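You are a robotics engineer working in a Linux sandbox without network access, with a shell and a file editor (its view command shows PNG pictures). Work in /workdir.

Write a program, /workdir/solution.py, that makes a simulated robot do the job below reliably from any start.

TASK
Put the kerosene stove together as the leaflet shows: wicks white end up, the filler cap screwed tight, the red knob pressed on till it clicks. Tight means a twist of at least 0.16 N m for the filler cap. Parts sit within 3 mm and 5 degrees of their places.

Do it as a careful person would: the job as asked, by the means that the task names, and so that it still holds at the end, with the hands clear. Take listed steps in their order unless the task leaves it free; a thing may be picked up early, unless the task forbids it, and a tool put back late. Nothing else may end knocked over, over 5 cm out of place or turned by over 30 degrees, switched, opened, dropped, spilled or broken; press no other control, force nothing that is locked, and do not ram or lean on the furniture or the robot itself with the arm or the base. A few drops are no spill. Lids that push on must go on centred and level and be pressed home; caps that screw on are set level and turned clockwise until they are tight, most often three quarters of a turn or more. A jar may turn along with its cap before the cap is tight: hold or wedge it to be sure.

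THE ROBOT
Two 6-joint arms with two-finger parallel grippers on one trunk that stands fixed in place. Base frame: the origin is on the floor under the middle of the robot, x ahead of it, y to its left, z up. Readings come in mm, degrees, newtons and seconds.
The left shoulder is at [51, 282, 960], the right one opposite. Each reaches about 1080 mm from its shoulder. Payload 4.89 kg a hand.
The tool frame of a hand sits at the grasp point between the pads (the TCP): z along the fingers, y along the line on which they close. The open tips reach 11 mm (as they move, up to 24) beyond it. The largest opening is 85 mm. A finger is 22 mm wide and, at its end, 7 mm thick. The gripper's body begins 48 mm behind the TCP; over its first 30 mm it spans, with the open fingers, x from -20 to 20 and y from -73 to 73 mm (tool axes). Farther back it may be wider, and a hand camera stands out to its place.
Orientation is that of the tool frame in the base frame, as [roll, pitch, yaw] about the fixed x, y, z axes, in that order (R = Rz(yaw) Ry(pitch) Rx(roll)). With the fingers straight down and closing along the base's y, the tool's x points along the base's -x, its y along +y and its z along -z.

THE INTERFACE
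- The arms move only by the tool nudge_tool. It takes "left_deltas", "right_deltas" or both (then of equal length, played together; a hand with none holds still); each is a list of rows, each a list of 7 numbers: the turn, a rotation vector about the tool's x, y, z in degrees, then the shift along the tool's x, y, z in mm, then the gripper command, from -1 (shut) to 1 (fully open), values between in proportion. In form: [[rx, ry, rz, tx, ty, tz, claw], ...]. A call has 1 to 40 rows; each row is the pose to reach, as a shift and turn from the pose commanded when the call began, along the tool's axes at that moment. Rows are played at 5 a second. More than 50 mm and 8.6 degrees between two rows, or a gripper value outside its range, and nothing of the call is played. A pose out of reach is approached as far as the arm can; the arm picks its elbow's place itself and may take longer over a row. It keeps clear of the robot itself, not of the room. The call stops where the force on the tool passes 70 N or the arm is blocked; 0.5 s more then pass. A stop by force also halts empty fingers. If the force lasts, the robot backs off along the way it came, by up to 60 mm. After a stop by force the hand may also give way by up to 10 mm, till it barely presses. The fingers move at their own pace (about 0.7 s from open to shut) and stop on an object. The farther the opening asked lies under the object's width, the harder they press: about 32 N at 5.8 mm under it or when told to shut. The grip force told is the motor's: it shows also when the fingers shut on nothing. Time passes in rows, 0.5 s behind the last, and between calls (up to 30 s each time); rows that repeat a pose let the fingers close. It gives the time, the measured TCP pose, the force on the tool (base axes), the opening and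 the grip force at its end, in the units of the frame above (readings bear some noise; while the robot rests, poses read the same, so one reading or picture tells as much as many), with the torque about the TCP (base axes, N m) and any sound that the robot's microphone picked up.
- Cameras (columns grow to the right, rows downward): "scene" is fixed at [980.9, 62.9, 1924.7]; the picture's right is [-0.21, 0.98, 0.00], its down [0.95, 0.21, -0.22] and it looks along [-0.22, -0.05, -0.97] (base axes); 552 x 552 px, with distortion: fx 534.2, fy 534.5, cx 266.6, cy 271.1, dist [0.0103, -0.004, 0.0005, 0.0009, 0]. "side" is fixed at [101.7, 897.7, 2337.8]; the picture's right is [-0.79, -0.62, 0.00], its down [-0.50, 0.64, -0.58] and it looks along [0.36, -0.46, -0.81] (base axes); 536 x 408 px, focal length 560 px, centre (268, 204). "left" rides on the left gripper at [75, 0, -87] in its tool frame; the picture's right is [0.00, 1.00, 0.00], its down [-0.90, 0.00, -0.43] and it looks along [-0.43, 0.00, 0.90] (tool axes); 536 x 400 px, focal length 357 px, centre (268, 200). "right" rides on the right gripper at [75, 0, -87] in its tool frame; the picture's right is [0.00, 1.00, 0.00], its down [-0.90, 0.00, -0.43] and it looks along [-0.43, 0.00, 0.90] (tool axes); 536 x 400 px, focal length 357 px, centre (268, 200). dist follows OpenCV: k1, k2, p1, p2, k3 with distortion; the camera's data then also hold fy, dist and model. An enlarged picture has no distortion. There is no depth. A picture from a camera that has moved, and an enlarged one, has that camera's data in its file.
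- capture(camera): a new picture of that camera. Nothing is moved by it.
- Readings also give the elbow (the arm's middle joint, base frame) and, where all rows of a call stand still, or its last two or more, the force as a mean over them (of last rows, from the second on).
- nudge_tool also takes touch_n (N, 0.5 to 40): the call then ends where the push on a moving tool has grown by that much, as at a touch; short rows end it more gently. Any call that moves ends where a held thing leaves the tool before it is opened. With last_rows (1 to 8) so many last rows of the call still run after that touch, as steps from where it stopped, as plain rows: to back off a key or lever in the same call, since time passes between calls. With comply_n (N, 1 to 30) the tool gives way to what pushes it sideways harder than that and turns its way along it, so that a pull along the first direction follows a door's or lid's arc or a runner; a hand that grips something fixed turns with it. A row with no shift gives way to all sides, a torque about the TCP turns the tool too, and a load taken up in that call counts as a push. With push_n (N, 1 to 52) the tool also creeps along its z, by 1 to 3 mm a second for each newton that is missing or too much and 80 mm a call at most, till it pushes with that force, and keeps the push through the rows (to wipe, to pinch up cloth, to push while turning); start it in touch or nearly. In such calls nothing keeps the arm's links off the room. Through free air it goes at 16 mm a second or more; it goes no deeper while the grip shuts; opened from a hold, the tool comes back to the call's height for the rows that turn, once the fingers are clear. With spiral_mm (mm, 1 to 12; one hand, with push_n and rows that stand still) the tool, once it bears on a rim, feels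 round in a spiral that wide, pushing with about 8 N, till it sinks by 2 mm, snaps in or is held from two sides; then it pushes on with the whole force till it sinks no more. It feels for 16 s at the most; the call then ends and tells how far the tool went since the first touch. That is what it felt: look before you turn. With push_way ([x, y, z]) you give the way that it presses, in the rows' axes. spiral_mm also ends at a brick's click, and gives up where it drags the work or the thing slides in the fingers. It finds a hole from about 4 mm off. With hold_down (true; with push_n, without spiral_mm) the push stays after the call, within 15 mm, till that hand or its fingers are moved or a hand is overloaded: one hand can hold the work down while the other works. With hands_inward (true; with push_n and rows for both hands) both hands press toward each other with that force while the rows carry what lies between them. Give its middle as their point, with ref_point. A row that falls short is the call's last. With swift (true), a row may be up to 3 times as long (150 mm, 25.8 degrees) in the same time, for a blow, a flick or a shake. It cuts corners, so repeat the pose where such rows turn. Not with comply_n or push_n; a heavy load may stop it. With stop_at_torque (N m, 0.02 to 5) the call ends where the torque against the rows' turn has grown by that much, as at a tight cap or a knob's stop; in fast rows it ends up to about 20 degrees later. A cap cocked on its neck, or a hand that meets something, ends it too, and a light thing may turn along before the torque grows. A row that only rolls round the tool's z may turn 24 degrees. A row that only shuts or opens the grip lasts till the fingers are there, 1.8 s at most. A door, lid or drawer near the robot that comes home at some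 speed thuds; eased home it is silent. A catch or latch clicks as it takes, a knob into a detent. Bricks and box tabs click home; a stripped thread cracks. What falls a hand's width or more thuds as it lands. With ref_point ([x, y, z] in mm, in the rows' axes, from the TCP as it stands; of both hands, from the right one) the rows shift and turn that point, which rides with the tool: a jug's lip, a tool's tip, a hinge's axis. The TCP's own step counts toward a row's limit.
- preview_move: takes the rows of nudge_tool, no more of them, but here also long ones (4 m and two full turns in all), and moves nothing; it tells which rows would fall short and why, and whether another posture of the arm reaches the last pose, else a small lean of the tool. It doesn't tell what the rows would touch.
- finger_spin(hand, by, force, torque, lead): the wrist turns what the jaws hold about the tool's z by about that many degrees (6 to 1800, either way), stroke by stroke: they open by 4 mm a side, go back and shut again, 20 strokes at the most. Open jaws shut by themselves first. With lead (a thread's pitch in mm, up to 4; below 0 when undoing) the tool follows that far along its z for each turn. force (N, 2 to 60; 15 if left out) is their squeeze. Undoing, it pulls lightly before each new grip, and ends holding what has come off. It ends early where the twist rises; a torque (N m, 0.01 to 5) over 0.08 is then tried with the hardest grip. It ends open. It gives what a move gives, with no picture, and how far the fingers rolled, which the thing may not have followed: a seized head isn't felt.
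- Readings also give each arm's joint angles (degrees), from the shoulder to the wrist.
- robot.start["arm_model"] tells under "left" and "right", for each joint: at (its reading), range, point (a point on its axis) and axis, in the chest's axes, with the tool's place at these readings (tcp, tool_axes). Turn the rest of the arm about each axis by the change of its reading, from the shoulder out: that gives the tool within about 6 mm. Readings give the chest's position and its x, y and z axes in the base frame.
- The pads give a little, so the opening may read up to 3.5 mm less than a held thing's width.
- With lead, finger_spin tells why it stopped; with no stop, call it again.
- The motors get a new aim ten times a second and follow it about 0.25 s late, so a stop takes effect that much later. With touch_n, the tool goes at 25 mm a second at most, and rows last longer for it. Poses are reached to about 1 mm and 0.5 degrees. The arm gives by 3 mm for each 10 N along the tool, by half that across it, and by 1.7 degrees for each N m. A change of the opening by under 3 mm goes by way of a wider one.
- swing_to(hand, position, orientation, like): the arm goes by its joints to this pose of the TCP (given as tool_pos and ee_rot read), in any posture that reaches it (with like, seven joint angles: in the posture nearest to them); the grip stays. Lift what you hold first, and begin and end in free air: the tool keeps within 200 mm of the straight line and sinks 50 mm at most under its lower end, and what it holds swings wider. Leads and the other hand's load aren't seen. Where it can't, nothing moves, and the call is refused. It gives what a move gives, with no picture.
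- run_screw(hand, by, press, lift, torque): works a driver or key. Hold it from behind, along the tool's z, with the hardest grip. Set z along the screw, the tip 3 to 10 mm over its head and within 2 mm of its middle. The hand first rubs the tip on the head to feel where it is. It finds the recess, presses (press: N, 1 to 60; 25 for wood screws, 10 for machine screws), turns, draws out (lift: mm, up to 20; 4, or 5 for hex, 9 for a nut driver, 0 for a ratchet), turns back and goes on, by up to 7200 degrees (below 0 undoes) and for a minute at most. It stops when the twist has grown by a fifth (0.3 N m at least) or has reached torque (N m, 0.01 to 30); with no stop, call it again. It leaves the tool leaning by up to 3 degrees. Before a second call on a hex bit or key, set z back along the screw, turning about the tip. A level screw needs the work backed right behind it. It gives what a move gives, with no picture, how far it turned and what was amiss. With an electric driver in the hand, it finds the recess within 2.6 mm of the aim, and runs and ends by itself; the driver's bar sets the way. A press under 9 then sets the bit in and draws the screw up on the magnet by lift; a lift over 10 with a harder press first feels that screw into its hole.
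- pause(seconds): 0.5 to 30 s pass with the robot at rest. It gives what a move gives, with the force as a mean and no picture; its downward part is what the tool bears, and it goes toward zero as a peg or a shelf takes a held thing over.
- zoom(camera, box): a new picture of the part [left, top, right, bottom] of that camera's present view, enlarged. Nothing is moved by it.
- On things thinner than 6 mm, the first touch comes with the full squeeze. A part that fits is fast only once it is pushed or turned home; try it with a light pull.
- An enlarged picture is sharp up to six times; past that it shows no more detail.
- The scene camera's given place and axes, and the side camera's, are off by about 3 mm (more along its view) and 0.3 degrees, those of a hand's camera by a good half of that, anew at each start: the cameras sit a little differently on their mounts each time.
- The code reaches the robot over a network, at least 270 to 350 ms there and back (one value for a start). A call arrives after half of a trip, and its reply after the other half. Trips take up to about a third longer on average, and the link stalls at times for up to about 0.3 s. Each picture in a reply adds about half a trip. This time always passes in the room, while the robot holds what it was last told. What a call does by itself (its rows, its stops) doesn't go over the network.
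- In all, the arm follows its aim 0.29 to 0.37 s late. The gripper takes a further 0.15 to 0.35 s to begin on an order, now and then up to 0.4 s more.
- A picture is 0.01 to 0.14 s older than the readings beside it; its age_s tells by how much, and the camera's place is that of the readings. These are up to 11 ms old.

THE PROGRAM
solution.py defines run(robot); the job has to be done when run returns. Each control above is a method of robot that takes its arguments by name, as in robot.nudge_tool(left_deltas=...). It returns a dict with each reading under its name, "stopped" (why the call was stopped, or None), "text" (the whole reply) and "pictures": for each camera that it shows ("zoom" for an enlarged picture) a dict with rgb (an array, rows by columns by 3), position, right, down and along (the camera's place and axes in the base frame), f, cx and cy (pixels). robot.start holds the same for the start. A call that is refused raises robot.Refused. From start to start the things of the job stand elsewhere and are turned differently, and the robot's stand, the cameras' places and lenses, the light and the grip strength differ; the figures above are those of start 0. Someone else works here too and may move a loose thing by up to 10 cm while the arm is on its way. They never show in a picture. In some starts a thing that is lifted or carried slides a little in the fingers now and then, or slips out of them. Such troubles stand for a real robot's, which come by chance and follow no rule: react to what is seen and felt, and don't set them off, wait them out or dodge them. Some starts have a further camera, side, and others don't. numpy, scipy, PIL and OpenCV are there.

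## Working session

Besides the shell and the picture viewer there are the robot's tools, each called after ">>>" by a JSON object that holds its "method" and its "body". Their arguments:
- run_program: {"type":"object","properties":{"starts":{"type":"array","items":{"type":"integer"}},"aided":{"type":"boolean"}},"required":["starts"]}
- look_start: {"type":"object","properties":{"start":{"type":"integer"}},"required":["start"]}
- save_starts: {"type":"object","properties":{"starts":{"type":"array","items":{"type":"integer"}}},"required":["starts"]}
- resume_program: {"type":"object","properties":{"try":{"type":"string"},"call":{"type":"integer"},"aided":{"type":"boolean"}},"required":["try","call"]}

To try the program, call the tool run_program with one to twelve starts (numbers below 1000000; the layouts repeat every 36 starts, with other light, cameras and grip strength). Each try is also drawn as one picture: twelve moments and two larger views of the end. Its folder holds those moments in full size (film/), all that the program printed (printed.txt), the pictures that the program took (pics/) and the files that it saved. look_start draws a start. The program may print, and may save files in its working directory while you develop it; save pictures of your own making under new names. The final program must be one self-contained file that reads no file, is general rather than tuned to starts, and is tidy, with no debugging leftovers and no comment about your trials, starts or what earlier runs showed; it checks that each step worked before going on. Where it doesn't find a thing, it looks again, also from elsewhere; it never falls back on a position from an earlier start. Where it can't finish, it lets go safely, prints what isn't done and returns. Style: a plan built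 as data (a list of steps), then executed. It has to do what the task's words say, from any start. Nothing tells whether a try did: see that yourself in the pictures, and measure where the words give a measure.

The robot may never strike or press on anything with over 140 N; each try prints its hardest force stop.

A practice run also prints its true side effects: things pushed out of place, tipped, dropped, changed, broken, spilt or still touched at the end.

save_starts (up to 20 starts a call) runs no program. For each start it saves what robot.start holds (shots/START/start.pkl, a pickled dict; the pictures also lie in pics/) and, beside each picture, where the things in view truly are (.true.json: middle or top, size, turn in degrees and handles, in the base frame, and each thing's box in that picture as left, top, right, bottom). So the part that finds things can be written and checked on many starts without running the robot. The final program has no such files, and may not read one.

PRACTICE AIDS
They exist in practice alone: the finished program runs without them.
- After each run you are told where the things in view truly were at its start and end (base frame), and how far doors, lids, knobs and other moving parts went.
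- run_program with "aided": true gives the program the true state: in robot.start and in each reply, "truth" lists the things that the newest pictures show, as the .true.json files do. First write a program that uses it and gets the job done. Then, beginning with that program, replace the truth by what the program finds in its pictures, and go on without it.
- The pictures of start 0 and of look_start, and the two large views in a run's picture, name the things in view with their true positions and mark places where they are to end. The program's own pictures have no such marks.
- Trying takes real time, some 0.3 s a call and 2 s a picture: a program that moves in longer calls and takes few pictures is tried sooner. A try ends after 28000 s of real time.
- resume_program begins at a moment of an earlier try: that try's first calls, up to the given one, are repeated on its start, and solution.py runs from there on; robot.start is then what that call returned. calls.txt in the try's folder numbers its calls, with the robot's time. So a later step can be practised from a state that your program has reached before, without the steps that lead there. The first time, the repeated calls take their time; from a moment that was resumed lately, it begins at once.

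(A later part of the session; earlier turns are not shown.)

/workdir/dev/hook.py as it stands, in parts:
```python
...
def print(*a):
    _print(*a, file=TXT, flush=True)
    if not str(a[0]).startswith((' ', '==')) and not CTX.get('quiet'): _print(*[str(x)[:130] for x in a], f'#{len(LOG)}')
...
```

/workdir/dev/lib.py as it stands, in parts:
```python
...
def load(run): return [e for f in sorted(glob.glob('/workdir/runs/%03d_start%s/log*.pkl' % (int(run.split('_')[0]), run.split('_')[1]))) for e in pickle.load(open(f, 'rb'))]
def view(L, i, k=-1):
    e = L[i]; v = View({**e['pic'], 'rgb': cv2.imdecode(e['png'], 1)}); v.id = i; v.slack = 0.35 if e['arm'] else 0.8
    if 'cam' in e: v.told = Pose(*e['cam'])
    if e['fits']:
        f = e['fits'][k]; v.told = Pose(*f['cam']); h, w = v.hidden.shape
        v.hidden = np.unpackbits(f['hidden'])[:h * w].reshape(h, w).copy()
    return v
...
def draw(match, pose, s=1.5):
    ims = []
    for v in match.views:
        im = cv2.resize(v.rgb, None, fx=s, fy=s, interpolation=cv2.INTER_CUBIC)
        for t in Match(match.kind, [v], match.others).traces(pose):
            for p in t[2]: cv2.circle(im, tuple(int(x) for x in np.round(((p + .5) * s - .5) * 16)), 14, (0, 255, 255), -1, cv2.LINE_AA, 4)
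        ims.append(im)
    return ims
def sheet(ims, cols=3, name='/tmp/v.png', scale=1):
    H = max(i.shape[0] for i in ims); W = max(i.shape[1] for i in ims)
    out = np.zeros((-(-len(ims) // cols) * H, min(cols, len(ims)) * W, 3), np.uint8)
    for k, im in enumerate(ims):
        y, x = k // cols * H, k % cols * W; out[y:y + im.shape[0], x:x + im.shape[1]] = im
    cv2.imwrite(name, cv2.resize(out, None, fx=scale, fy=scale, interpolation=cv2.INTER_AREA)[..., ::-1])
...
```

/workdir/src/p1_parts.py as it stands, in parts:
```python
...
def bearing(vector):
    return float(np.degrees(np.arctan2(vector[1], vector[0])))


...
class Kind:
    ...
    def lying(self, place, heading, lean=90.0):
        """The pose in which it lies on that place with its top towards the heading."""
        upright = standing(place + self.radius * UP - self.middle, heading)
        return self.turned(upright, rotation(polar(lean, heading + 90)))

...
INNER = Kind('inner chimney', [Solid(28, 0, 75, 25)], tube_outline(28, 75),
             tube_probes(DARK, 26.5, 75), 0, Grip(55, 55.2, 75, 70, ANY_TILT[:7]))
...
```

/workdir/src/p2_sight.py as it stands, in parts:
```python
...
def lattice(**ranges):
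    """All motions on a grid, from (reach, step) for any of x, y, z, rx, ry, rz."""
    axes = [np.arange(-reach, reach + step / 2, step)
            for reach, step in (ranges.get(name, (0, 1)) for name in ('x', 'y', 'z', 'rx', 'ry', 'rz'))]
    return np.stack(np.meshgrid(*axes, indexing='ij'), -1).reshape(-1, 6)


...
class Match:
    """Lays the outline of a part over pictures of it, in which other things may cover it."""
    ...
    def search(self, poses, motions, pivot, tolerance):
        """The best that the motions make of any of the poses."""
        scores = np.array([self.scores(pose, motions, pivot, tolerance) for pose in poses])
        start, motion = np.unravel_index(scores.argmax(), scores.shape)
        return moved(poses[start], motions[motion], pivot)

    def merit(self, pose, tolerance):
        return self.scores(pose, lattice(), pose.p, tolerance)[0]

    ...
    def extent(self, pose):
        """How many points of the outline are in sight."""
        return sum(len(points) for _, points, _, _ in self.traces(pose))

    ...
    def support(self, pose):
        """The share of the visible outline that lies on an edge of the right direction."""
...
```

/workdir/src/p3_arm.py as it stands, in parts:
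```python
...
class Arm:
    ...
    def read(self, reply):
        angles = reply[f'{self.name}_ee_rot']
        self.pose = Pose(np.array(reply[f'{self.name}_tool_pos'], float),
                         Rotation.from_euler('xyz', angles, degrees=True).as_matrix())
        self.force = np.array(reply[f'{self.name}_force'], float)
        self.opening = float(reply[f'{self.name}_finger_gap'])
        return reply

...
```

>>> {"method": "run_program", "body": {"starts": [1,2,5,10,14,16]}}

```text
start 1: the program ran to its end; ended at 831 s after 414 calls; force stops 0; side effects: none; picture: runs/047_start1/film.png
truly, at the start (base frame, mm): stove tank middle [900.0, -50.0, 794.0], turned -90.0 degrees; wick middle [784.0, -250.0, 766.0], turned -92.0 degrees; wick middle [783.0, -286.0, 766.0], turned -92.0 degrees; wick middle [782.0, -322.0, 766.0], turned -92.0 degrees; wick middle [780.0, -358.0, 766.0], turned -92.0 degrees; wick middle [822.0, -251.0, 766.0], turned -92.0 degrees; wick middle [821.0, -287.0, 766.0], turned -92.0 degrees; wick middle [820.0, -323.0, 766.0], turned -92.0 degrees; wick middle [818.0, -359.0, 766.0], turned -92.0 degrees; inner chimney middle [962.0, -462.0, 777.0], turned 164.0 degrees; outer chimney middle [1075.0, -463.0, 787.0], turned -171.0 degrees; heat shield middle [958.0, -278.0, 795.0], turned 3.0 degrees; flame spreader middle [751.0, -566.0, 753.0], turned 49.0 degrees; stove post middle [726.0, 308.0, 818.0], turned -93.0 degrees; stove post middle [724.0, 262.0, 818.0], turned -93.0 degrees; stove post middle [722.0, 216.0, 818.0], turned -93.0 degrees
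truly, at the end (base frame, mm): stove tank middle [878.0, -55.0, 794.0], turned -74.0 degrees; wick middle [783.0, -323.0, 766.0], turned -93.0 degrees; wick middle [781.0, -359.0, 766.0], turned -93.0 degrees; wick middle [821.0, -325.0, 766.0], turned -93.0 degrees; wick middle [819.0, -361.0, 766.0], turned -93.0 degrees; inner chimney middle [962.0, -462.0, 777.0], turned 164.0 degrees; outer chimney middle [699.0, -166.0, 787.0], turned -14.0 degrees; heat shield middle [958.0, -278.0, 795.0], turned 3.0 degrees; flame spreader middle [751.0, -566.0, 753.0], turned 49.0 degrees; stove post middle [726.0, 308.0, 818.0], turned -93.0 degrees; stove post middle [724.0, 262.0, 818.0], turned -93.0 degrees; stove post middle [722.0, 216.0, 818.0], turned -93.0 degrees; stove post middle [719.0, 170.0, 818.0], turned -93.0 degrees; pan support middle [925.0, 289.0, 751.0], turned -60.0 degrees; filler cap middle [730.0, 37.0, 748.0], turned -142.0 degrees; wick knob middle [750.0, -439.0, 749.0], turned 176.0 degrees
bring the tank within reach: the tank is not where it was expected #15
put on None [1103.5 -356.8 793.0 lean 90.0 yaw -94.0] #42
found outer chimney on None [1063 -387  793] lean 89 to -142  #65
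stand outer chimney: the right hand was stopped on its way: it fell short of its aim #68
put on None [721.7 -177.8 740.0 lean 0.0 yaw 125.4] #84
stand outer chimney: the place for the outer chimney is out of reach #85
put on None [721.6 -177.2 740.0 lean 0.0 yaw 125.4] #86
stand outer chimney: the place for the outer chimney is out of reach #98
put on None [720.8 -177.4 740.0 lean 0.0 yaw 125.4] #99
stand outer chimney: the place for the outer chimney is out of reach #111
found outer chimney on None [ 700 -161  787] lean 0 to 156  #126
stand outer chimney: the place for the outer chimney is out of reach #127
put on None [700.0 -161.9 740.0 lean 0.0 yaw 121.4] #128
stand outer chimney: the place for the outer chimney is out of reach #140
put on None [699.5 -162.9 740.0 lean 0.0 yaw 121.4] #141
stand outer chimney: the place for the outer chimney is out of reach #153
put on None [699.3 -163.4 740.0 lean 0.0 yaw 121.4] #154
stand outer chimney: the place for the outer chimney is out of reach #166
put on None [698.2 -164.3 740.0 lean 0.0 yaw 121.4] #167
stand outer chimney: the place for the outer chimney is out of reach #179
put on None [698.0 -165.5 740.0 lean 0.0 yaw 121.4] #180
stand outer chimney: the place for the outer chimney is out of reach #192
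put on None [698.4 -165.6 740.0 lean 0.0 yaw 121.4] #193
stand outer chimney: the place for the outer chimney is out of reach #205
put on None [698.4 -166.1 740.0 lean 0.0 yaw 121.4] #206
stand outer chimney: the place for the outer chimney is out of reach #218
FAILED 0 #218
put on None [698.6 -166.3 740.0 lean 0.0 yaw 121.4] #219
END 816s real #219

start 2: the program ran to its end; ended at 1668 s after 633 calls; force stops 0; side effects: none; picture: runs/047_start2/film.png
truly, at the start (base frame, mm): stove tank middle [871.0, -9.0, 794.0], turned -88.0 degrees; wick middle [742.0, -190.0, 766.0], turned -93.0 degrees; wick middle [740.0, -226.0, 766.0], turned -93.0 degrees; wick middle [739.0, -262.0, 766.0], turned -93.0 degrees; wick middle [737.0, -298.0, 766.0], turned -93.0 degrees; wick middle [780.0, -192.0, 766.0], turned -93.0 degrees; wick middle [778.0, -228.0, 766.0], turned -93.0 degrees; wick middle [776.0, -264.0, 766.0], turned -93.0 degrees; wick middle [775.0, -300.0, 766.0], turned -93.0 degrees; inner chimney middle [869.0, -467.0, 777.0], turned 122.0 degrees; outer chimney middle [1066.0, -461.0, 787.0], turned -163.0 degrees; heat shield middle [978.0, -251.0, 795.0], turned -85.0 degrees; flame spreader middle [850.0, -265.0, 753.0], turned -89.0 degrees; stove post middle [723.0, 396.0, 818.0], turned -90.0 degrees; stove post middle [723.0, 350.0, 818.0], turned -90.0 degrees; stove post middle [722.0, 304.0, 818.0], turned -90.0 degrees
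truly, at the end (base frame, mm): stove tank middle [819.0, -9.0, 794.0], turned -88.0 degrees; wick middle [742.0, -190.0, 766.0], turned -93.0 degrees; wick middle [740.0, -226.0, 766.0], turned -93.0 degrees; wick middle [739.0, -262.0, 766.0], turned -93.0 degrees; wick middle [737.0, -298.0, 766.0], turned -93.0 degrees; wick middle [780.0, -192.0, 766.0], turned -93.0 degrees; wick middle [778.0, -228.0, 766.0], turned -93.0 degrees; wick middle [776.0, -264.0, 766.0], turned -93.0 degrees; wick middle [775.0, -300.0, 766.0], turned -93.0 degrees; inner chimney middle [820.0, -9.0, 877.0], turned -80.0 degrees; outer chimney middle [819.0, -9.0, 872.0], turned 130.0 degrees; heat shield middle [978.0, -250.0, 795.0], turned -86.0 degrees; flame spreader middle [850.0, -265.0, 753.0], turned -89.0 degrees; stove post middle [723.0, 396.0, 818.0], turned -90.0 degrees; stove post middle [723.0, 350.0, 818.0], turned -90.0 degrees; stove post middle [722.0, 304.0, 818.0], turned -90.0 degrees
put on None [1068.4 -439.6 793.0 lean 90.0 yaw 30.9] #27
found outer chimney on None [1091 -397  793] lean 90 to -122  #51
put on None [977.1 -417.7 740.0 lean 0.0 yaw -32.9] #57
stand outer chimney: the outer chimney slipped out of the fingers #59
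put on None [1018.8 -445.0 740.0 lean 0.0 yaw 0.0] #72
lay inner chimney: the right hand was stopped on its way: it fell short of its aim #72
put on None [823.1 -317.5 768.0 lean 90.0 yaw 86.2] #86
found inner chimney on None [ 837 -352  768] lean 90 to 110  #113
put on None [869.6 -467.7 740.0 lean 0.0 yaw 0.0] #119
put on None [969.7 -381.1 793.0 lean 90.0 yaw -26.7] #121
stand outer chimney: the outer chimney slipped out of the fingers #133
put on None [1002.8 -445.0 740.0 lean 0.0 yaw 0.0] #146
lay inner chimney: the right hand was stopped on its way: it fell short of its aim #146
lay inner chimney: the inner chimney is not where it was expected #159
put on None [902.7 -401.8 768.0 lean 90.0 yaw -37.4] #173
found inner chimney on None [ 901 -440  768] lean 89 to 94  #200
put on None [849.9 -467.5 740.0 lean 0.0 yaw 0.0] #206
put on None [850.0 -365.7 768.0 lean 90.0 yaw 50.5] #209
found inner chimney on None [ 879 -342  768] lean 90 to -147  #236
lay outer chimney: the right hand was stopped on its way: it fell short of its aim #248
lay outer chimney: the outer chimney is not where it was expected #260
put on None [1070.1 -436.9 793.0 lean 90.0 yaw -30.0] #273
found outer chimney on None [1038 -400  793] lean 90 to 131  #314
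put on None [869.8 -416.4 740.0 lean 0.0 yaw -135.7] #320
END 1702s real #330

start 5: the program ran to its end; ended at 1947 s after 695 calls; force stops 0; side effects: none; picture: runs/047_start5/film.png
truly, at the start (base frame, mm): stove tank middle [806.0, 94.0, 794.0], turned -92.0 degrees; wick middle [651.0, -131.0, 766.0], turned -89.0 degrees; wick middle [651.0, -167.0, 766.0], turned -89.0 degrees; wick middle [652.0, -203.0, 766.0], turned -89.0 degrees; wick middle [653.0, -239.0, 766.0], turned -89.0 degrees; wick middle [689.0, -130.0, 766.0], turned -89.0 degrees; wick middle [689.0, -166.0, 766.0], turned -89.0 degrees; wick middle [690.0, -202.0, 766.0], turned -89.0 degrees; wick middle [691.0, -238.0, 766.0], turned -89.0 degrees; inner chimney middle [893.0, -408.0, 777.0], turned -177.0 degrees; outer chimney middle [1061.0, -283.0, 787.0], turned 3.0 degrees; heat shield middle [858.0, -144.0, 795.0], turned -74.0 degrees; flame spreader middle [872.0, -296.0, 753.0], turned -19.0 degrees; stove post middle [696.0, 475.0, 818.0], turned -88.0 degrees; stove post middle [697.0, 429.0, 818.0], turned -88.0 degrees; stove post middle [698.0, 383.0, 818.0], turned -88.0 degrees
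truly, at the end (base frame, mm): stove tank middle [806.0, 94.0, 794.0], turned -92.0 degrees; wick middle [651.0, -131.0, 766.0], turned -89.0 degrees; wick middle [651.0, -167.0, 766.0], turned -89.0 degrees; wick middle [652.0, -203.0, 766.0], turned -89.0 degrees; wick middle [653.0, -239.0, 766.0], turned -89.0 degrees; wick middle [689.0, -130.0, 766.0], turned -89.0 degrees; wick middle [689.0, -166.0, 766.0], turned -89.0 degrees; wick middle [690.0, -202.0, 766.0], turned -89.0 degrees; wick middle [691.0, -238.0, 766.0], turned -89.0 degrees; inner chimney middle [806.0, 95.0, 877.0], turned 102.0 degrees; outer chimney middle [806.0, 94.0, 872.0], turned 90.0 degrees; heat shield middle [858.0, -144.0, 795.0], turned -74.0 degrees; flame spreader middle [869.0, -294.0, 754.0], turned -20.0 degrees; stove post middle [696.0, 475.0, 818.0], turned -88.0 degrees; stove post middle [697.0, 429.0, 818.0], turned -88.0 degrees; stove post middle [698.0, 383.0, 818.0], turned -88.0 degrees
put on None [991.9 -259.1 793.0 lean 90.0 yaw -115.7] #25
found outer chimney on None [ 985 -303  793] lean 90 to -106  #51
stand outer chimney: the outer chimney slipped out of the fingers #56
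found outer chimney on None [ 961 -325  793] lean 90 to -118  #70
put on None [704.3 -423.1 740.0 lean 0.0 yaw 155.8] #76
put on None [1020.0 -323.2 740.0 lean 0.0 yaw 0.0] #78
lay inner chimney: the right hand was stopped on its way: it fell short of its aim #78
put on None [938.3 -309.2 768.0 lean 90.0 yaw -137.2] #92
found inner chimney on None [ 910 -334  768] lean 88 to -138  #117
stand inner chimney: the inner chimney slipped out of the fingers #122
found inner chimney on None [ 876 -414  769] lean 90 to -122  #150
stand inner chimney: the inner chimney slipped out of the fingers #155
found inner chimney on None [ 915 -322  774] lean 79 to 140  #184
put on None [891.8 -423.0 740.0 lean 0.0 yaw 0.0] #190
put on None [993.3 -355.5 793.0 lean 90.0 yaw 153.8] #192
found outer chimney on None [1034 -334  792] lean 89 to -156  #216
put on None [698.0 -415.0 740.0 lean 0.0 yaw -51.4] #222
put on None [1012.0 -339.2 740.0 lean 0.0 yaw 0.0] #224
lay inner chimney: the right hand was stopped on its way: it fell short of its aim #224
lay inner chimney: the inner chimney is not where it was expected #236
lay inner chimney: the inner chimney is not where it was expected #249
put on None [839.0 -247.6 768.0 lean 90.0 yaw 162.6] #263
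found inner chimney on None [ 807 -270  768] lean 89 to -141  #294
put on None [891.8 -431.0 740.0 lean 0.0 yaw 0.0] #300
put on None [847.0 -351.9 768.0 lean 90.0 yaw -32.2] #303
found inner chimney on None [ 879 -369  768] lean 89 to 148  #328
put on None [1021.9 -421.9 793.0 lean 90.0 yaw 80.2] #341
found outer chimney on None [1012 -371  793] lean 90 to 104  #366
put on None [944.1 -417.7 740.0 lean 0.0 yaw 26.6] #372
END 1954s real #380

start 10: the program ran to its end; ended at 2594 s after 1103 calls; force stops 0; side effects: none; picture: runs/047_start10/film.png
truly, at the start (base frame, mm): stove tank middle [835.0, -44.0, 794.0], turned -98.0 degrees; wick middle [653.0, -257.0, 766.0], turned -80.0 degrees; wick middle [659.0, -292.0, 766.0], turned -80.0 degrees; wick middle [666.0, -328.0, 766.0], turned -80.0 degrees; wick middle [672.0, -363.0, 766.0], turned -80.0 degrees; wick middle [690.0, -250.0, 766.0], turned -80.0 degrees; wick middle [696.0, -285.0, 766.0], turned -80.0 degrees; wick middle [703.0, -321.0, 766.0], turned -80.0 degrees; wick middle [709.0, -356.0, 766.0], turned -80.0 degrees; inner chimney middle [823.0, -404.0, 777.0], turned 109.0 degrees; outer chimney middle [953.0, -496.0, 787.0], turned -84.0 degrees; heat shield middle [956.0, -304.0, 795.0], turned -91.0 degrees; flame spreader middle [821.0, -245.0, 753.0], turned 164.0 degrees; stove post middle [692.0, 320.0, 818.0], turned -89.0 degrees; stove post middle [692.0, 274.0, 818.0], turned -89.0 degrees; stove post middle [693.0, 228.0, 818.0], turned -89.0 degrees
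truly, at the end (base frame, mm): stove tank middle [835.0, -44.0, 794.0], turned -98.0 degrees; wick middle [666.0, -328.0, 766.0], turned -80.0 degrees; wick middle [703.0, -321.0, 766.0], turned -80.0 degrees; wick middle [709.0, -356.0, 766.0], turned -80.0 degrees; inner chimney middle [823.0, -404.0, 777.0], turned 109.0 degrees; outer chimney middle [930.0, -453.0, 793.0], turned 80.0 degrees; heat shield middle [954.0, -289.0, 795.0], turned 147.0 degrees; flame spreader middle [821.0, -245.0, 753.0], turned 164.0 degrees; stove post middle [692.0, 320.0, 818.0], turned -89.0 degrees; stove post middle [692.0, 274.0, 818.0], turned -89.0 degrees; stove post middle [693.0, 228.0, 818.0], turned -89.0 degrees; stove post middle [693.0, 182.0, 818.0], turned -89.0 degrees; pan support middle [881.0, 259.0, 751.0], turned -167.0 degrees; filler cap middle [659.0, 6.0, 748.0], turned 72.0 degrees; wick knob middle [739.0, -463.0, 749.0], turned 50.0 degrees; wick block middle [681.0, -306.0, 748.0], turned -80.0 degrees
0.0] #183
stand outer chimney: there is no way to grip the outer chimney #183
put on None [954.7 -288.8 740.0 lean 0.0 yaw 0.0] #195
put on None [954.7 -288.8 740.0 lean 0.0 yaw 0.0] #197
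put on None [954.7 -288.8 740.0 lean 0.0 yaw 0.0] #199
put on None [954.7 -288.8 740.0 lean 0.0 yaw 0.0] #201
put on None [954.7 -288.8 740.0 lean 0.0 yaw 0.0] #203
put on None [954.7 -288.8 740.0 lean 0.0 yaw 0.0] #205
stand outer chimney: there is no way to grip the outer chimney #205
put on None [954.7 -288.8 740.0 lean 0.0 yaw 0.0] #217
put on None [954.7 -288.8 740.0 lean 0.0 yaw 0.0] #219
put on None [954.7 -288.8 740.0 lean 0.0 yaw 0.0] #221
put on None [954.7 -288.8 740.0 lean 0.0 yaw 0.0] #223
put on None [954.7 -288.8 740.0 lean 0.0 yaw 0.0] #225
put on None [954.7 -288.8 740.0 lean 0.0 yaw 0.0] #227
stand outer chimney: there is no way to grip the outer chimney #227
put on None [954.7 -288.8 740.0 lean 0.0 yaw 0.0] #239
put on None [954.7 -288.8 740.0 lean 0.0 yaw 0.0] #241
put on None [954.7 -288.8 740.0 lean 0.0 yaw 0.0] #243
put on None [954.7 -288.8 740.0 lean 0.0 yaw 0.0] #245
put on None [954.7 -288.8 740.0 lean 0.0 yaw 0.0] #247
put on None [954.7 -288.8 740.0 lean 0.0 yaw 0.0] #249
stand outer chimney: there is no way to grip the outer chimney #249
put on None [954.7 -288.8 740.0 lean 0.0 yaw 0.0] #261
put on None [954.7 -288.8 740.0 lean 0.0 yaw 0.0] #263
put on None [954.7 -288.8 740.0 lean 0.0 yaw 0.0] #265
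put on None [954.7 -288.8 740.0 lean 0.0 yaw 0.0] #267
put on None [954.7 -288.8 740.0 lean 0.0 yaw 0.0] #269
put on None [954.7 -288.8 740.0 lean 0.0 yaw 0.0] #271
stand outer chimney: there is no way to grip the outer chimney #271
put on None [954.7 -288.8 740.0 lean 0.0 yaw 0.0] #283
put on None [954.7 -288.8 740.0 lean 0.0 yaw 0.0] #285
put on None [954.7 -288.8 740.0 lean 0.0 yaw 0.0] #287
put on None [954.7 -288.8 740.0 lean 0.0 yaw 0.0] #289
put on None [954.7 -288.8 740.0 lean 0.0 yaw 0.0] #291
put on None [954.7 -288.8 740.0 lean 0.0 yaw 0.0] #293
stand outer chimney: there is no way to grip the outer chimney #293
put on None [954.7 -288.8 740.0 lean 0.0 yaw 0.0] #305
put on None [954.7 -288.8 740.0 lean 0.0 yaw 0.0] #307
put on None [954.7 -288.8 740.0 lean 0.0 yaw 0.0] #309
put on None [954.7 -288.8 740.0 lean 0.0 yaw 0.0] #311
put on None [954.7 -288.8 740.0 lean 0.0 yaw 0.0] #313
put on None [954.7 -288.8 740.0 lean 0.0 yaw 0.0] #315
stand outer chimney: there is no way to grip the outer chimney #315
FAILED 0 #315
END 1838s real #315

start 14: the program ran to its end; ended at 1393 s after 503 calls; force stops 0; side effects: none; picture: runs/047_start14/film.png
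truly, at the start (base frame, mm): stove tank middle [930.0, 47.0, 794.0], turned -92.0 degrees; wick middle [710.0, -128.0, 766.0], turned -83.0 degrees; wick middle [714.0, -164.0, 766.0], turned -83.0 degrees; wick middle [719.0, -200.0, 766.0], turned -83.0 degrees; wick middle [723.0, -235.0, 766.0], turned -83.0 degrees; wick middle [747.0, -123.0, 766.0], turned -83.0 degrees; wick middle [752.0, -159.0, 766.0], turned -83.0 degrees; wick middle [756.0, -195.0, 766.0], turned -83.0 degrees; wick middle [761.0, -231.0, 766.0], turned -83.0 degrees; inner chimney middle [805.0, -451.0, 777.0], turned -112.0 degrees; outer chimney middle [965.0, -434.0, 787.0], turned 9.0 degrees; heat shield middle [1029.0, -232.0, 795.0], turned -2.0 degrees; flame spreader middle [867.0, -250.0, 753.0], turned -32.0 degrees; stove post middle [746.0, 448.0, 818.0], turned -92.0 degrees; stove post middle [744.0, 402.0, 818.0], turned -92.0 degrees; stove post middle [742.0, 356.0, 818.0], turned -92.0 degrees
truly, at the end (base frame, mm): stove tank middle [899.0, -6.0, 794.0], turned -74.0 degrees; wick middle [761.0, -231.0, 766.0], turned -83.0 degrees; inner chimney middle [899.0, -6.0, 877.0], turned 71.0 degrees; outer chimney middle [898.0, -6.0, 872.0], turned -119.0 degrees; heat shield middle [1029.0, -232.0, 795.0], turned -2.0 degrees; flame spreader middle [867.0, -250.0, 753.0], turned -32.0 degrees; stove post middle [746.0, 448.0, 818.0], turned -92.0 degrees; stove post middle [744.0, 402.0, 818.0], turned -92.0 degrees; stove post middle [742.0, 356.0, 818.0], turned -92.0 degrees; stove post middle [740.0, 310.0, 818.0], turned -92.0 degrees; pan support middle [952.0, 349.0, 751.0], turned -89.0 degrees; filler cap middle [740.0, 59.0, 748.0], turned -68.0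 degrees; wick knob middle [724.0, -357.0, 749.0], turned 36.0 degrees; post block middle [743.0, 379.0, 755.0], turned -92.0 degrees
put on None [959.3 -390.6 793.0 lean 90.0 yaw 57.8] #27
found outer chimney on None [ 977 -350  793] lean 90 to -120  #56
put on None [940.8 -408.8 740.0 lean 0.0 yaw -31.3] #62
put on None [948.2 -418.2 740.0 lean 0.0 yaw 0.0] #64
put on None [809.0 -362.0 768.0 lean 90.0 yaw 143.7] #67
found inner chimney on None [ 816 -326  768] lean 90 to -107  #94
put on None [796.1 -451.1 740.0 lean 0.0 yaw 0.0] #100
put on None [976.4 -404.4 793.0 lean 90.0 yaw -151.5] #102
put on None [940.2 -410.2 740.0 lean 0.0 yaw 0.0] #116
put on None [897.4 -338.3 768.0 lean 90.0 yaw -140.1] #119
found inner chimney on None [ 857 -328  768] lean 89 to 152  #143
stand inner chimney: the flame spreader seems to have been moved #148
put on None [796.1 -451.1 740.0 lean 0.0 yaw 0.0] #164
put on None [826.7 -145.3 768.0 lean 90.0 yaw -22.4] #167
found inner chimney on None [ 835 -184  769] lean 90 to 125  #191
put on None [904.3 -449.0 793.0 lean 90.0 yaw -81.6] #204
found outer chimney on None [ 931 -411  793] lean 90 to -125  #226
put on None [938.7 -412.3 740.0 lean 0.0 yaw -33.9] #232
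set the outer chimney on: the right hand was stopped on its way: it fell short of its aim #232
END 1488s real #251

start 16: the program ran to its end; ended at 1909 s after 632 calls; force stops 0; side effects: none; picture: runs/047_start16/film.png
truly, at the start (base frame, mm): stove tank middle [873.0, 34.0, 794.0], turned -91.0 degrees; wick middle [737.0, -131.0, 766.0], turned -88.0 degrees; wick middle [738.0, -167.0, 766.0], turned -88.0 degrees; wick middle [740.0, -203.0, 766.0], turned -88.0 degrees; wick middle [741.0, -239.0, 766.0], turned -88.0 degrees; wick middle [775.0, -129.0, 766.0], turned -88.0 degrees; wick middle [776.0, -165.0, 766.0], turned -88.0 degrees; wick middle [778.0, -201.0, 766.0], turned -88.0 degrees; wick middle [779.0, -237.0, 766.0], turned -88.0 degrees; inner chimney middle [851.0, -474.0, 777.0], turned 120.0 degrees; outer chimney middle [1131.0, -344.0, 787.0], turned 80.0 degrees; heat shield middle [939.0, -230.0, 795.0], turned -89.0 degrees; flame spreader middle [798.0, -355.0, 753.0], turned -85.0 degrees; stove post middle [683.0, 394.0, 818.0], turned -89.0 degrees; stove post middle [684.0, 348.0, 818.0], turned -89.0 degrees; stove post middle [685.0, 302.0, 818.0], turned -89.0 degrees
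truly, at the end (base frame, mm): stove tank middle [852.0, 35.0, 794.0], turned -91.0 degrees; wick middle [737.0, -131.0, 766.0], turned -88.0 degrees; wick middle [738.0, -167.0, 766.0], turned -88.0 degrees; wick middle [740.0, -203.0, 766.0], turned -88.0 degrees; wick middle [741.0, -239.0, 766.0], turned -88.0 degrees; wick middle [775.0, -129.0, 766.0], turned -88.0 degrees; wick middle [776.0, -165.0, 766.0], turned -88.0 degrees; wick middle [778.0, -201.0, 766.0], turned -88.0 degrees; wick middle [779.0, -237.0, 766.0], turned -88.0 degrees; inner chimney middle [717.0, -300.0, 768.0], turned 155.0 degrees; outer chimney middle [939.0, -409.0, 787.0], turned -53.0 degrees; heat shield middle [938.0, -230.0, 795.0], turned -89.0 degrees; flame spreader middle [798.0, -355.0, 753.0], turned -85.0 degrees; stove post middle [683.0, 394.0, 818.0], turned -89.0 degrees; stove post middle [684.0, 348.0, 818.0], turned -89.0 degrees; stove post middle [685.0, 302.0, 818.0], turned -89.0 degrees
lay outer chimney: the right hand was stopped on its way: stopped in row 33 (right hand): the force on the tool changed by as much #28
put on None [1130.2 -344.6 740.0 lean 0.0 yaw 0.0] #29
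put on None [1153.7 -243.0 793.0 lean 90.0 yaw -144.8] #42
found outer chimney on None [1106 -252  791] lean 89 to -173  #66
put on None [953.2 -406.2 740.0 lean 0.0 yaw -77.9] #72
stand outer chimney: the right hand was stopped on its way: it fell short of its aim #72
put on None [945.7 -402.8 740.0 lean 0.0 yaw 0.0] #85
put on None [927.2 -488.6 768.0 lean 90.0 yaw 129.1] #88
found inner chimney on None [ 893 -503  767] lean 89 to -163  #118
put on None [824.2 -475.2 740.0 lean 0.0 yaw 0.0] #124
lay outer chimney: the outer chimney is not where it was expected #125
put on None [902.4 -419.4 793.0 lean 90.0 yaw 70.2] #138
found outer chimney on None [ 932 -388  792] lean 90 to -140  #162
stand outer chimney: the outer chimney is not where it was expected #165
found outer chimney on None [ 933 -388  792] lean 90 to -140  #188
put on None [949.2 -417.3 740.0 lean 0.0 yaw -50.5] #194
stand outer chimney: the right hand was stopped on its way: it fell short of its aim #194
put on None [937.7 -410.8 740.0 lean 0.0 yaw 0.0] #207
lay inner chimney: the inner chimney is not where it was expected #209
put on None [735.5 -267.6 768.0 lean 90.0 yaw -95.7] #223
lose: the inner chimney is not found #361
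FAILED 3 #361
END 2075s real #361
```

```bash
cd /workdir && for s in 1 2 14 16; do echo "--- $s"; grep -vE "^   see|LEAD" runs/047_start$s/log.txt | grep -B7 -m2 "fell short\|force on the tool changed" | cut -c1-170 | head -16; done; head -c 600 runs/047_start2/calls.txt
```

```text
--- 1
== stand outer chimney (441s real, call 110)
   111r t297 n7 [ 930.8 -391.7 1030.3] F[-0.3  0.1  0.8] g85.0/0  
   113r t300 n7 [ 950.6 -488.1 1017.5] F[-1.   0.8  0.1] g85.0/0  
   115r t302 n2 [ 950.6 -487.9 1017.6] F[ 0.5  0.1 -0.3] g85.0/0  
   117r t307 n28 [ 964.2 -483.8  977.6] F[ 0.1 -0.1 -0.6] g16.1/0  right hand out of reach, approached as far as the arm can: row 7 (row 7: joint 3 at its end (1 is at th
   118r t308 n23 [ 964.2 -483.9  977.6] F[ 0.5  0.6 -1.2] g16.1/0  right hand out of reach, approached as far as the arm can: row 1 (row 1: joint 3 at its end (1 is at th
   119r t309 n23 [ 964.1 -484.9  976. ] F[-0.2  0.3  0.1] g16.1/0  right hand out of reach, approached as far as the arm can: row 2 (row 2: joint 3 at its end (1 is at th
stand outer chimney: the right hand was stopped on its way: it fell short of its aim
--- 2
   146r t393 n2 [1005.2 -494.3  840.1] F[0.8 0.1 0.9] g9.9/0  
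   147r t394 n5 [1005.2 -493.   882.5] F[ 0.  -0.7 -1. ] g9.9/0  
put on None [1018.8 -445.0 740.0 lean 0.0 yaw 0.0]
== lay inner chimney (506s real, call 147)
   148r t398 n15 [ 942.3 -476.1  866.5] F[-0.4  0.   0.3] g74.7/0  right hand out of reach, approached as far as the arm can: row 7 (row 7: joint 3 at its end (1 is at th
   149r t400 n10 [ 942.4 -475.8  868.2] F[-0.5  0.1 -0.2] g74.7/0  right hand out of reach, approached as far as the arm can: row 2 (row 2: joint 3 at its end (1 is at th
   150r t401 n10 [ 942.  -475.3  868.8] F[0.5 1.1 0.1] g74.7/0  right hand out of reach, approached as far as the arm can: row 2 (row 2: joint 3 at its end (1 is at the s
lay inner chimney: the right hand was stopped on its way: it fell short of its aim
--
   290r t742 n2 [ 984.3 -492.4  841.5] F[0.3 0.4 0. ] g10.1/0  
   291r t744 n5 [ 983.4 -491.1  883.2] F[-1.  -0.1  0.6] g10.1/0  
put on None [1002.8 -445.0 740.0 lean 0.0 yaw 0.0]
== lay inner chimney (824s real, call 291)
   292r t749 n17 [ 966.3 -486.1  878.4] F[-0.4  0.2  0.2] g75.7/0  right hand out of reach, approached as far as the arm can: row 3 (row 3: joint 3 at its end (1 is at th
   293r t750 n16 [ 965.6 -485.8  877.8] F[-0.2  0.5  0.1] g75.7/0  right hand out of reach, approached as far as the arm can: row 2 (row 2: joint 3 at its end (1 is at th
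   294r t752 n16 [ 966.5 -486.1  878.5] F[ 0.1 -0.8  0.4] g75.7/0  right hand out of reach, approached as far as the arm can: row 2 (row 2: joint 3 at its end (1 is at th
--- 14
   460r t1307 n25 [ 888.1 -401.2  846.5] F[-0.6  0.1 -0.2] g3.9/19 {'touch_n': 3.0} TOUCH@20
   461r t1309 n2 [ 888.2 -401.2  846.4] F[ 0.4 -0.5  0.9] g10.1/0  
   462r t1311 n5 [ 887.8 -400.2  887.7] F[ 0.1 -0.4 -0.1] g10.1/0  
put on None [938.7 -412.3 740.0 lean 0.0 yaw -33.9]
   463r t1315 n35 [ 894.1 -417.8  885.3] F[0.1 0.1 0. ] g16.0/0  right hand out of reach, approached as far as the arm can: row 10 (row 10: joint 3 at its end (1 is at th
   464r t1316 n27 [ 893.7 -418.3  885.4] F[0.8 0.5 0. ] g16.0/0  right hand out of reach, approached as far as the arm can: row 2 (row 2: joint 3 at its end (1 is at the 
   465r t1318 n26 [ 893.8 -418.3  885.3] F[ 0.1 -0.1  1. ] g16.0/0  right hand out of reach, approached as far as the arm can: row 1 (row 1: joint 3 at its end (1 is at t
set the outer chimney on: the right hand was stopped on its way: it fell short of its aim
--- 16
   53r t117 n2 [1110.  -393.9  844.7] F[0.1 0.2 0.8] g4.3/20  
  GRASP outer chimney right head -10 tilt 57 gap 4.3 hold [81.4 51.5 66.4]
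   54r t118 n2 [1110.3 -394.8  854.6] F[-0.2  0.  -1.1] g4.3/21  
   55r t120 n5 [1109.3 -393.7  979.4] F[-0.1  0.7 -0.7] g4.3/20  
   56r t129 n37 [1050.1 -290.9  979.9] F[ 0.5 -0.3 -1.3] g4.3/21  
  HELD outer chimney True slid [-0.8 -0.9 -0.5] turn [ 2.4 -0.9  4.2] 
   58r t137 n33 [1051.  -291.8  827.6] F[-0.7 -0.1 -0.9] g4.3/20 {'touch_n': 4} TOUCH@33
lay outer chimney: the right hand was stopped on its way: stopped in row 33 (right hand): the force on the tool changed by as much as was asked; the commanded pose now li
--
   141r t385 n2 [ 998.5 -382.3  844.6] F[-0.1  0.9 -0.1] g10.3/0  
   142r t387 n5 [ 998.6 -382.2  886.5] F[-0.4  0.2  0.7] g10.3/0  
put on None [953.2 -406.2 740.0 lean 0.0 yaw -77.9]
   143r t389 n1 [ 998.5 -382.   890.3] F[ 0.3  0.3 -0.1] g10.3/0  
   144r t391 n19 [ 992.4 -388.8  887.6] F[ 0.1  0.4 -0.1] g15.8/0  right hand out of reach, approached as far as the arm can: row 2 (row 2: joint 3 at its end (1 is at th
   145r t392 n18 [ 989.6 -389.9  886.3] F[0.1 0.1 0.8] g15.8/0  right hand out of reach, approached as far as the arm can: row 2 (row 2: joint 3 at its end (1 is at the s
   146r t393 n18 [ 989.6 -389.9  886.4] F[-0.6 -0.3  1. ] g15.8/0  right hand out of reach, approached as far as the arm can: row 1 (row 1: joint 3 at its end (1 is at th
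1 2.8 s nudge_tool
2 4.0 s nudge_tool
3 6.5 s nudge_tool
4 6.8 s capture
5 7.8 s zoom
6 9.4 s zoom
7 10.4 s zoom
8 11.5 s zoom
9 12.5 s zoom
10 13.3 s zoom
11 14.2 s zoom
12 15.0 s zoom
13 15.9 s zoom
14 17.1 s zoom
15 22.1 s nudge_tool
16 22.4 s zoom
17 28.3 s nudge_tool
18 28.7 s capture
19 32.7 s nudge_tool
20 33.1 s capture
21 37.2 s nudge_tool
22 37.6 s capture
23 42.2 s nudge_tool
24 42.5 s zoom
25 48.6 s nudge_tool
26 53.5 s nudge_tool
27 53.9 s zoom
28 60.0 s nudge_tool
29 60.3 s capture
30 64.6 s nudge_tool
31 65.0 s capture
32 69.3 s nudge_tool
33 69.7 s capture
34 74.7 s nudge_tool
```

```bash
cd /workdir && python - <<'E'
T=open('/workdir/runs/047_start16/log.txt').read()
i=T.rindex('== lose'); L=T[i:].split('\n')
import re
last=None
for k,l in enumerate(L[:700]):
    if 'LEAD' in l: print(l[:100])
    m=re.search(r'see inner chimney (\[.*?\])',l)
    if m and m[1] not in L[k+1]: print(l[:120])
E
```

```text
   see inner chimney [233] 0.35/112 [1116.0 279.3 740.0 lean 0.0 yaw 0.0]
   see inner chimney [234] 0.00/87 [813.8 -655.8 740.0 lean 0.0 yaw 0.0]
   see inner chimney [235] 0.30/18 [991.8 -679.1 740.0 lean 0.0 yaw 0.0]
  LEAD 236 [ 785. -240.] 0.75 [720.5 -226.5 768.0 lean 90.0 yaw -176.0]
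  LEAD 237 [ 665. -240.] 0.54 [730.7 -267.0 768.0 lean 90.0 yaw -24.9]
  LEAD 238 [ 785. -360.] 0.61 [788.0 -313.0 815.0 lean 0.0 yaw 2.3]
  LEAD 239 [ 665. -360.] 0.57 [730.7 -267.0 768.0 lean 90.0 yaw -128.1]
  LEAD 240 [ 785. -120.] 0.77 [792.5 -138.3 768.0 lean 90.0 yaw -35.4]
  LEAD 241 [ 665. -120.] 0.52 [695.4 -87.0 768.0 lean 90.0 yaw -10.1]
  LEAD 242 [ 905. -240.] 0.57 [819.2 -324.9 768.0 lean 90.0 yaw 64.0]
  LEAD 243 [ 905. -360.] 0.60 [894.2 -345.0 843.0 lean 90.0 yaw -80.2]
  LEAD 244 [ 785. -480.] 0.35 [818.5 -456.6 843.0 lean 90.0 yaw -179.1]
   see inner chimney [245, 246, 247] 0.56/112 [728.2 -146.1 718.5 lean 73.2 yaw 102.3]
   see inner chimney [248, 249, 250] 0.75/102 [798.6 -202.5 748.3 lean 101.8 yaw 147.1]
   see inner chimney [251, 252, 253] 0.22/336 [776.2 -332.4 785.7 lean 12.7 yaw 11.4]
  LEAD 254 [ 785. -240.] 0.75 [797.5 -227.6 768.0 lean 90.0 yaw -34.2]
  LEAD 255 [ 665. -240.] 0.72 [683.5 -196.1 843.0 lean 90.0 yaw -160.7]
  LEAD 256 [ 785. -360.] 0.72 [785.0 -358.0 740.0 lean 0.0 yaw -2.3]
  LEAD 257 [ 665. -360.] 0.62 [681.5 -378.1 843.0 lean 90.0 yaw -160.7]
  LEAD 258 [ 785. -120.] 0.69 [791.5 -140.6 768.0 lean 90.0 yaw -34.2]
  LEAD 259 [ 665. -120.] 0.73 [683.5 -154.1 843.0 lean 90.0 yaw -160.7]
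  LEAD 260 [ 905. -240.] 0.62 [923.6 -226.5 843.0 lean 90.0 yaw -73.9]
  LEAD 261 [ 905. -360.] 0.60 [889.9 -385.6 768.0 lean 90.0 yaw -9.8]
  LEAD 262 [ 785. -480.] 0.23 [797.7 -421.1 843.0 lean 90.0 yaw 165.8]
   see inner chimney [263, 264, 265] 0.69/70 [797.6 -210.2 733.9 lean 92.9 yaw -82.4]
   see inner chimney [266, 267, 268] 0.41/329 [682.5 -139.4 770.1 lean 94.3 yaw 88.4]
   see inner chimney [269, 270, 271] 0.33/336 [682.2 -175.2 772.1 lean 94.3 yaw 86.9]
  LEAD 272 [ 665. -480.] 0.38 [692.5 -421.3 843.0 lean 90.0 yaw -35.4]
  LEAD 273 [ 905. -120.] 0.58 [907.4 -103.7 768.0 lean 90.0 yaw -20.8]
  LEAD 274 [ 905. -480.] 0.48 [950.4 -403.7 768.0 lean 90.0 yaw -75.1]
  LEAD 275 [785.   0.] 0.70 [807.1 52.7 843.0 lean 90.0 yaw -124.5]
  LEAD 276 [665.   0.] 0.55 [657.6 -8.9 768.0 lean 90.0 yaw -130.7]
  LEAD 277 [1025. -240.] 0.47 [957.7 -247.6 768.0 lean 90.0 yaw -16.6]
  LEAD 278 [1025. -360.] 0.49 [932.9 -431.9 768.0 lean 90.0 yaw -12.5]
  LEAD 279 [905.   0.] 0.70 [855.0 35.0 740.0 lean 0.0 yaw -2.3]
  LEAD 280 [1025. -120.] 0.44 [1041.2 -120.8 768.0 lean 90.0 yaw -49.0]
  LEAD 281 [ 785. -600.] 0.18 [838.0 -548.5 768.0 lean 90.0 yaw -67.9]
  LEAD 282 [ 665. -600.] 0.27 [685.5 -542.3 768.0 lean 90.0 yaw -159.5]
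  LEAD 283 [1025. -480.] 0.41 [932.9 -436.4 768.0 lean 90.0 yaw -11.2]
  LEAD 284 [ 905. -600.] 0.70 [969.2 -610.5 843.0 lean 90.0 yaw -41.0]
  LEAD 285 [785. 120.] 0.69 [806.8 52.0 843.0 lean 90.0 yaw 76.0]
  LEAD 286 [665. 120.] 0.53 [655.8 58.6 768.0 lean 90.0 yaw 164.6]
  LEAD 287 [1025.    0.] 0.44 [995.8 -23.0 768.0 lean 90.0 yaw 76.0]
   see inner chimney [288, 289, 290] 0.25/249 [973.6 -651.8 734.2 lean 66.2 yaw -156.5]
   see inner chimney [291, 292, 293] 0.00/0 [848.3 42.5 762.6 lean 7.0 yaw 10.2]
   see inner chimney [294, 295, 296] 0.00/0 [811.4 52.4 750.7 lean 100.9 yaw 60.7]
  LEAD 297 [1145. -240.] 0.14 [1043.0 -247.5 768.0 lean 90.0 yaw 12.8]
  LEAD 298 [1145. -360.] 0.05 [1117.9 -391.1 768.0 lean 90.0 yaw 128.5]
  LEAD 299 [905. 120.] 0.56 [852.3 89.0 768.0 lean 90.0 yaw 165.9]
  LEAD 300 [1145. -120.] 0.09 [1098.7 -140.1 768.0 lean 90.0 yaw 159.8]
  LEAD 301 [1025. -600.] 0.69 [975.2 -610.5 843.0 lean 90.0 yaw -71.3]
  LEAD 302 [1145. -480.] 0.04 [1113.4 -395.5 768.0 lean 90.0 yaw -137.1]
  LEAD 303 [1025.  120.] 0.38 [999.1 86.2 768.0 lean 90.0 yaw -86.5]
  LEAD 304 [1145.    0.] 0.02 [1041.6 11.1 768.0 lean 90.0 yaw 166.9]
  LEAD 305 [785. 240.] 0.59 [790.5 297.9 768.0 lean 90.0 yaw -160.7]
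  LEAD 306 [665. 240.] 0.65 [652.5 258.5 768.0 lean 90.0 yaw -176.0]
  LEAD 307 [1145. -600.] 0.01 [1112.8 -515.1 768.0 lean 90.0 yaw 84.2]
  LEAD 308 [905. 240.] 0.58 [923.9 316.8 768.0 lean 90.0 yaw 124.0]
  LEAD 309 [1145.  120.] 0.36 [1205.6 121.6 843.0 lean 90.0 yaw 150.6]
  LEAD 310 [1025.  240.] 0.53 [1034.2 215.2 768.0 lean 90.0 yaw -11.9]
  LEAD 311 [785. 360.] 0.57 [850.5 338.4 768.0 lean 90.0 yaw -163.0]
  LEAD 312 [665. 360.] 0.58 [651.5 370.0 768.0 lean 90.0 yaw 15.4]
  LEAD 313 [905. 360.] 0.57 [924.9 318.8 768.0 lean 90.0 yaw 124.0]
  LEAD 314 [1145.  240.] 0.55 [1186.2 284.5 768.0 lean 90.0 yaw -71.3]
  LEAD 315 [1025.  360.] 0.50 [930.9 321.8 768.0 lean 90.0 yaw 124.0]
  LEAD 316 [785. 480.] 0.45 [723.5 434.8 768.0 lean 90.0 yaw -41.8]
  LEAD 317 [1145.  360.] 0.55 [1114.6 351.5 843.0 lean 90.0 yaw 125.6]
  LEAD 318 [665. 480.] 0.36 [690.5 524.4 768.0 lean 90.0 yaw -163.0]
  LEAD 319 [905. 480.] 0.49 [931.4 449.1 768.0 lean 90.0 yaw 60.3]
  LEAD 320 [1025.  480.] 0.29 [1010.7 543.9 843.0 lean 90.0 yaw 165.8]
  LEAD 321 [1145.  480.] 0.54 [1128.8 496.5 843.0 lean 90.0 yaw 129.1]
  LEAD 322 [785. 600.] 0.63 [775.5 632.9 843.0 lean 90.0 yaw -160.7]
  LEAD 323 [665. 600.] 0.79 [626.6 628.8 843.0 lean 90.0 yaw -174.9]
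  LEAD 324 [905. 600.] 0.39 [924.5 631.1 843.0 lean 90.0 yaw 27.2]
  LEAD 325 [1025.  600.] 0.51 [1052.9 679.4 843.0 lean 90.0 yaw -9.8]
  LEAD 326 [1145.  600.] 0.61 [1238.9 592.8 843.0 lean 90.0 yaw 33.0]
   see inner chimney [327, 328, 329] 0.23/278 [659.2 594.4 873.7 lean 54.3 yaw 6.3]
   see inner chimney [330, 331, 332] 0.25/228 [958.1 -653.4 730.4 lean 66.2 yaw -136.4]
   see inner chimney [333, 334, 335] 0.43/134 [731.4 256.1 742.4 lean 93.9 yaw 103.5]
  LEAD 336 [ 665. -480.] 0.61 [681.5 -413.3 843.0 lean 90.0 yaw -159.5]
  LEAD 337 [ 905. -120.] 0.52 [934.2 -146.6 843.0 lean 90.0 yaw -169.2]
  LEAD 338 [ 905. -480.] 0.56 [945.5 -386.6 768.0 lean 90.0 yaw -39.8]
  LEAD 339 [785.   0.] 0.64 [821.6 66.8 843.0 lean 90.0 yaw -84.8]
  LEAD 340 [665.   0.] 0.66 [685.5 22.7 768.0 lean 90.0 yaw -159.5]
  LEAD 341 [1025. -240.] 0.45 [967.6 -235.5 768.0 lean 90.0 yaw -73.9]
  LEAD 342 [1025. -360.] 0.47 [1043.9 -343.4 768.0 lean 90.0 yaw 53.7]
  LEAD 343 [905.   0.] 0.73 [832.7 41.6 768.0 lean 90.0 yaw 41.6]
  LEAD 344 [1025. -120.] 0.48 [956.2 -74.8 768.0 lean 90.0 yaw -10.3]
  LEAD 345 [ 785. -600.] 0.39 [838.1 -688.2 843.0 lean 90.0 yaw -88.5]
  LEAD 346 [ 665. -600.] 0.42 [567.5 -586.0 843.0 lean 90.0 yaw 15.4]
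  LEAD 347 [1025. -480.] 0.48 [962.3 -535.4 768.0 lean 90.0 yaw 151.8]
  LEAD 348 [ 905. -600.] 0.41 [983.1 -560.6 843.0 lean 90.0 yaw -130.4]
  LEAD 349 [785. 120.] 0.59 [798.4 80.2 843.0 lean 90.0 yaw 4.5]
  LEAD 350 [665. 120.] 0.63 [684.5 59.2 843.0 lean 90.0 yaw -161.8]
  LEAD 351 [1025.    0.] 0.29 [958.5 90.0 768.0 lean 90.0 yaw -37.0]
   see inner chimney [352, 353, 354] 0.00/0 [844.1 39.7 765.4 lean 8.9 yaw -23.1]
   see inner chimney [355, 356, 357] 0.32/336 [684.0 23.2 767.8 lean 90.1 yaw 88.2]
   see inner chimney [358, 359, 360] 0.50/52 [892.8 9.8 811.8 lean 84.9 yaw 49.1]
```

```bash
cd /workdir/dev && cat > t_x.py <<'E'
from t_post import *
L=load('47_16'); ims=[]
true=INNER.lying(np.array([717,-300,740.]),-115)
for i in (237,255,257):
    v=view(L,i); m=Match(INNER,[v]); p=m.search([INNER.lying(np.array([717,-300,740.]),h) for h in range(0,180,3)],lattice(x=(6,1),y=(6,1)),true.p,0.6)
    print(i,p(INNER.middle),bearing(p.R[:,2]),[round(m.merit(p,t),2) for t in (0.5,1.2,2)],m.support(p),m.extent(p)); ims+=draw(m,p,1)
sheet(ims)
E
python t_x.py
```

```text
237 [ 716. -302.  768.] 65.99999999999999 [np.float64(0.56), np.float64(0.5), np.float64(0.49)] 0.6964285714285714 112
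255 [ 718. -300.  768.] 65.99999999999999 [np.float64(0.55), np.float64(0.57), np.float64(0.49)] 0.46987951807228917 83
257 [ 718. -300.  768.] 65.99999999999999 [np.float64(0.52), np.float64(0.48), np.float64(0.42)] 0.5060240963855421 83
```

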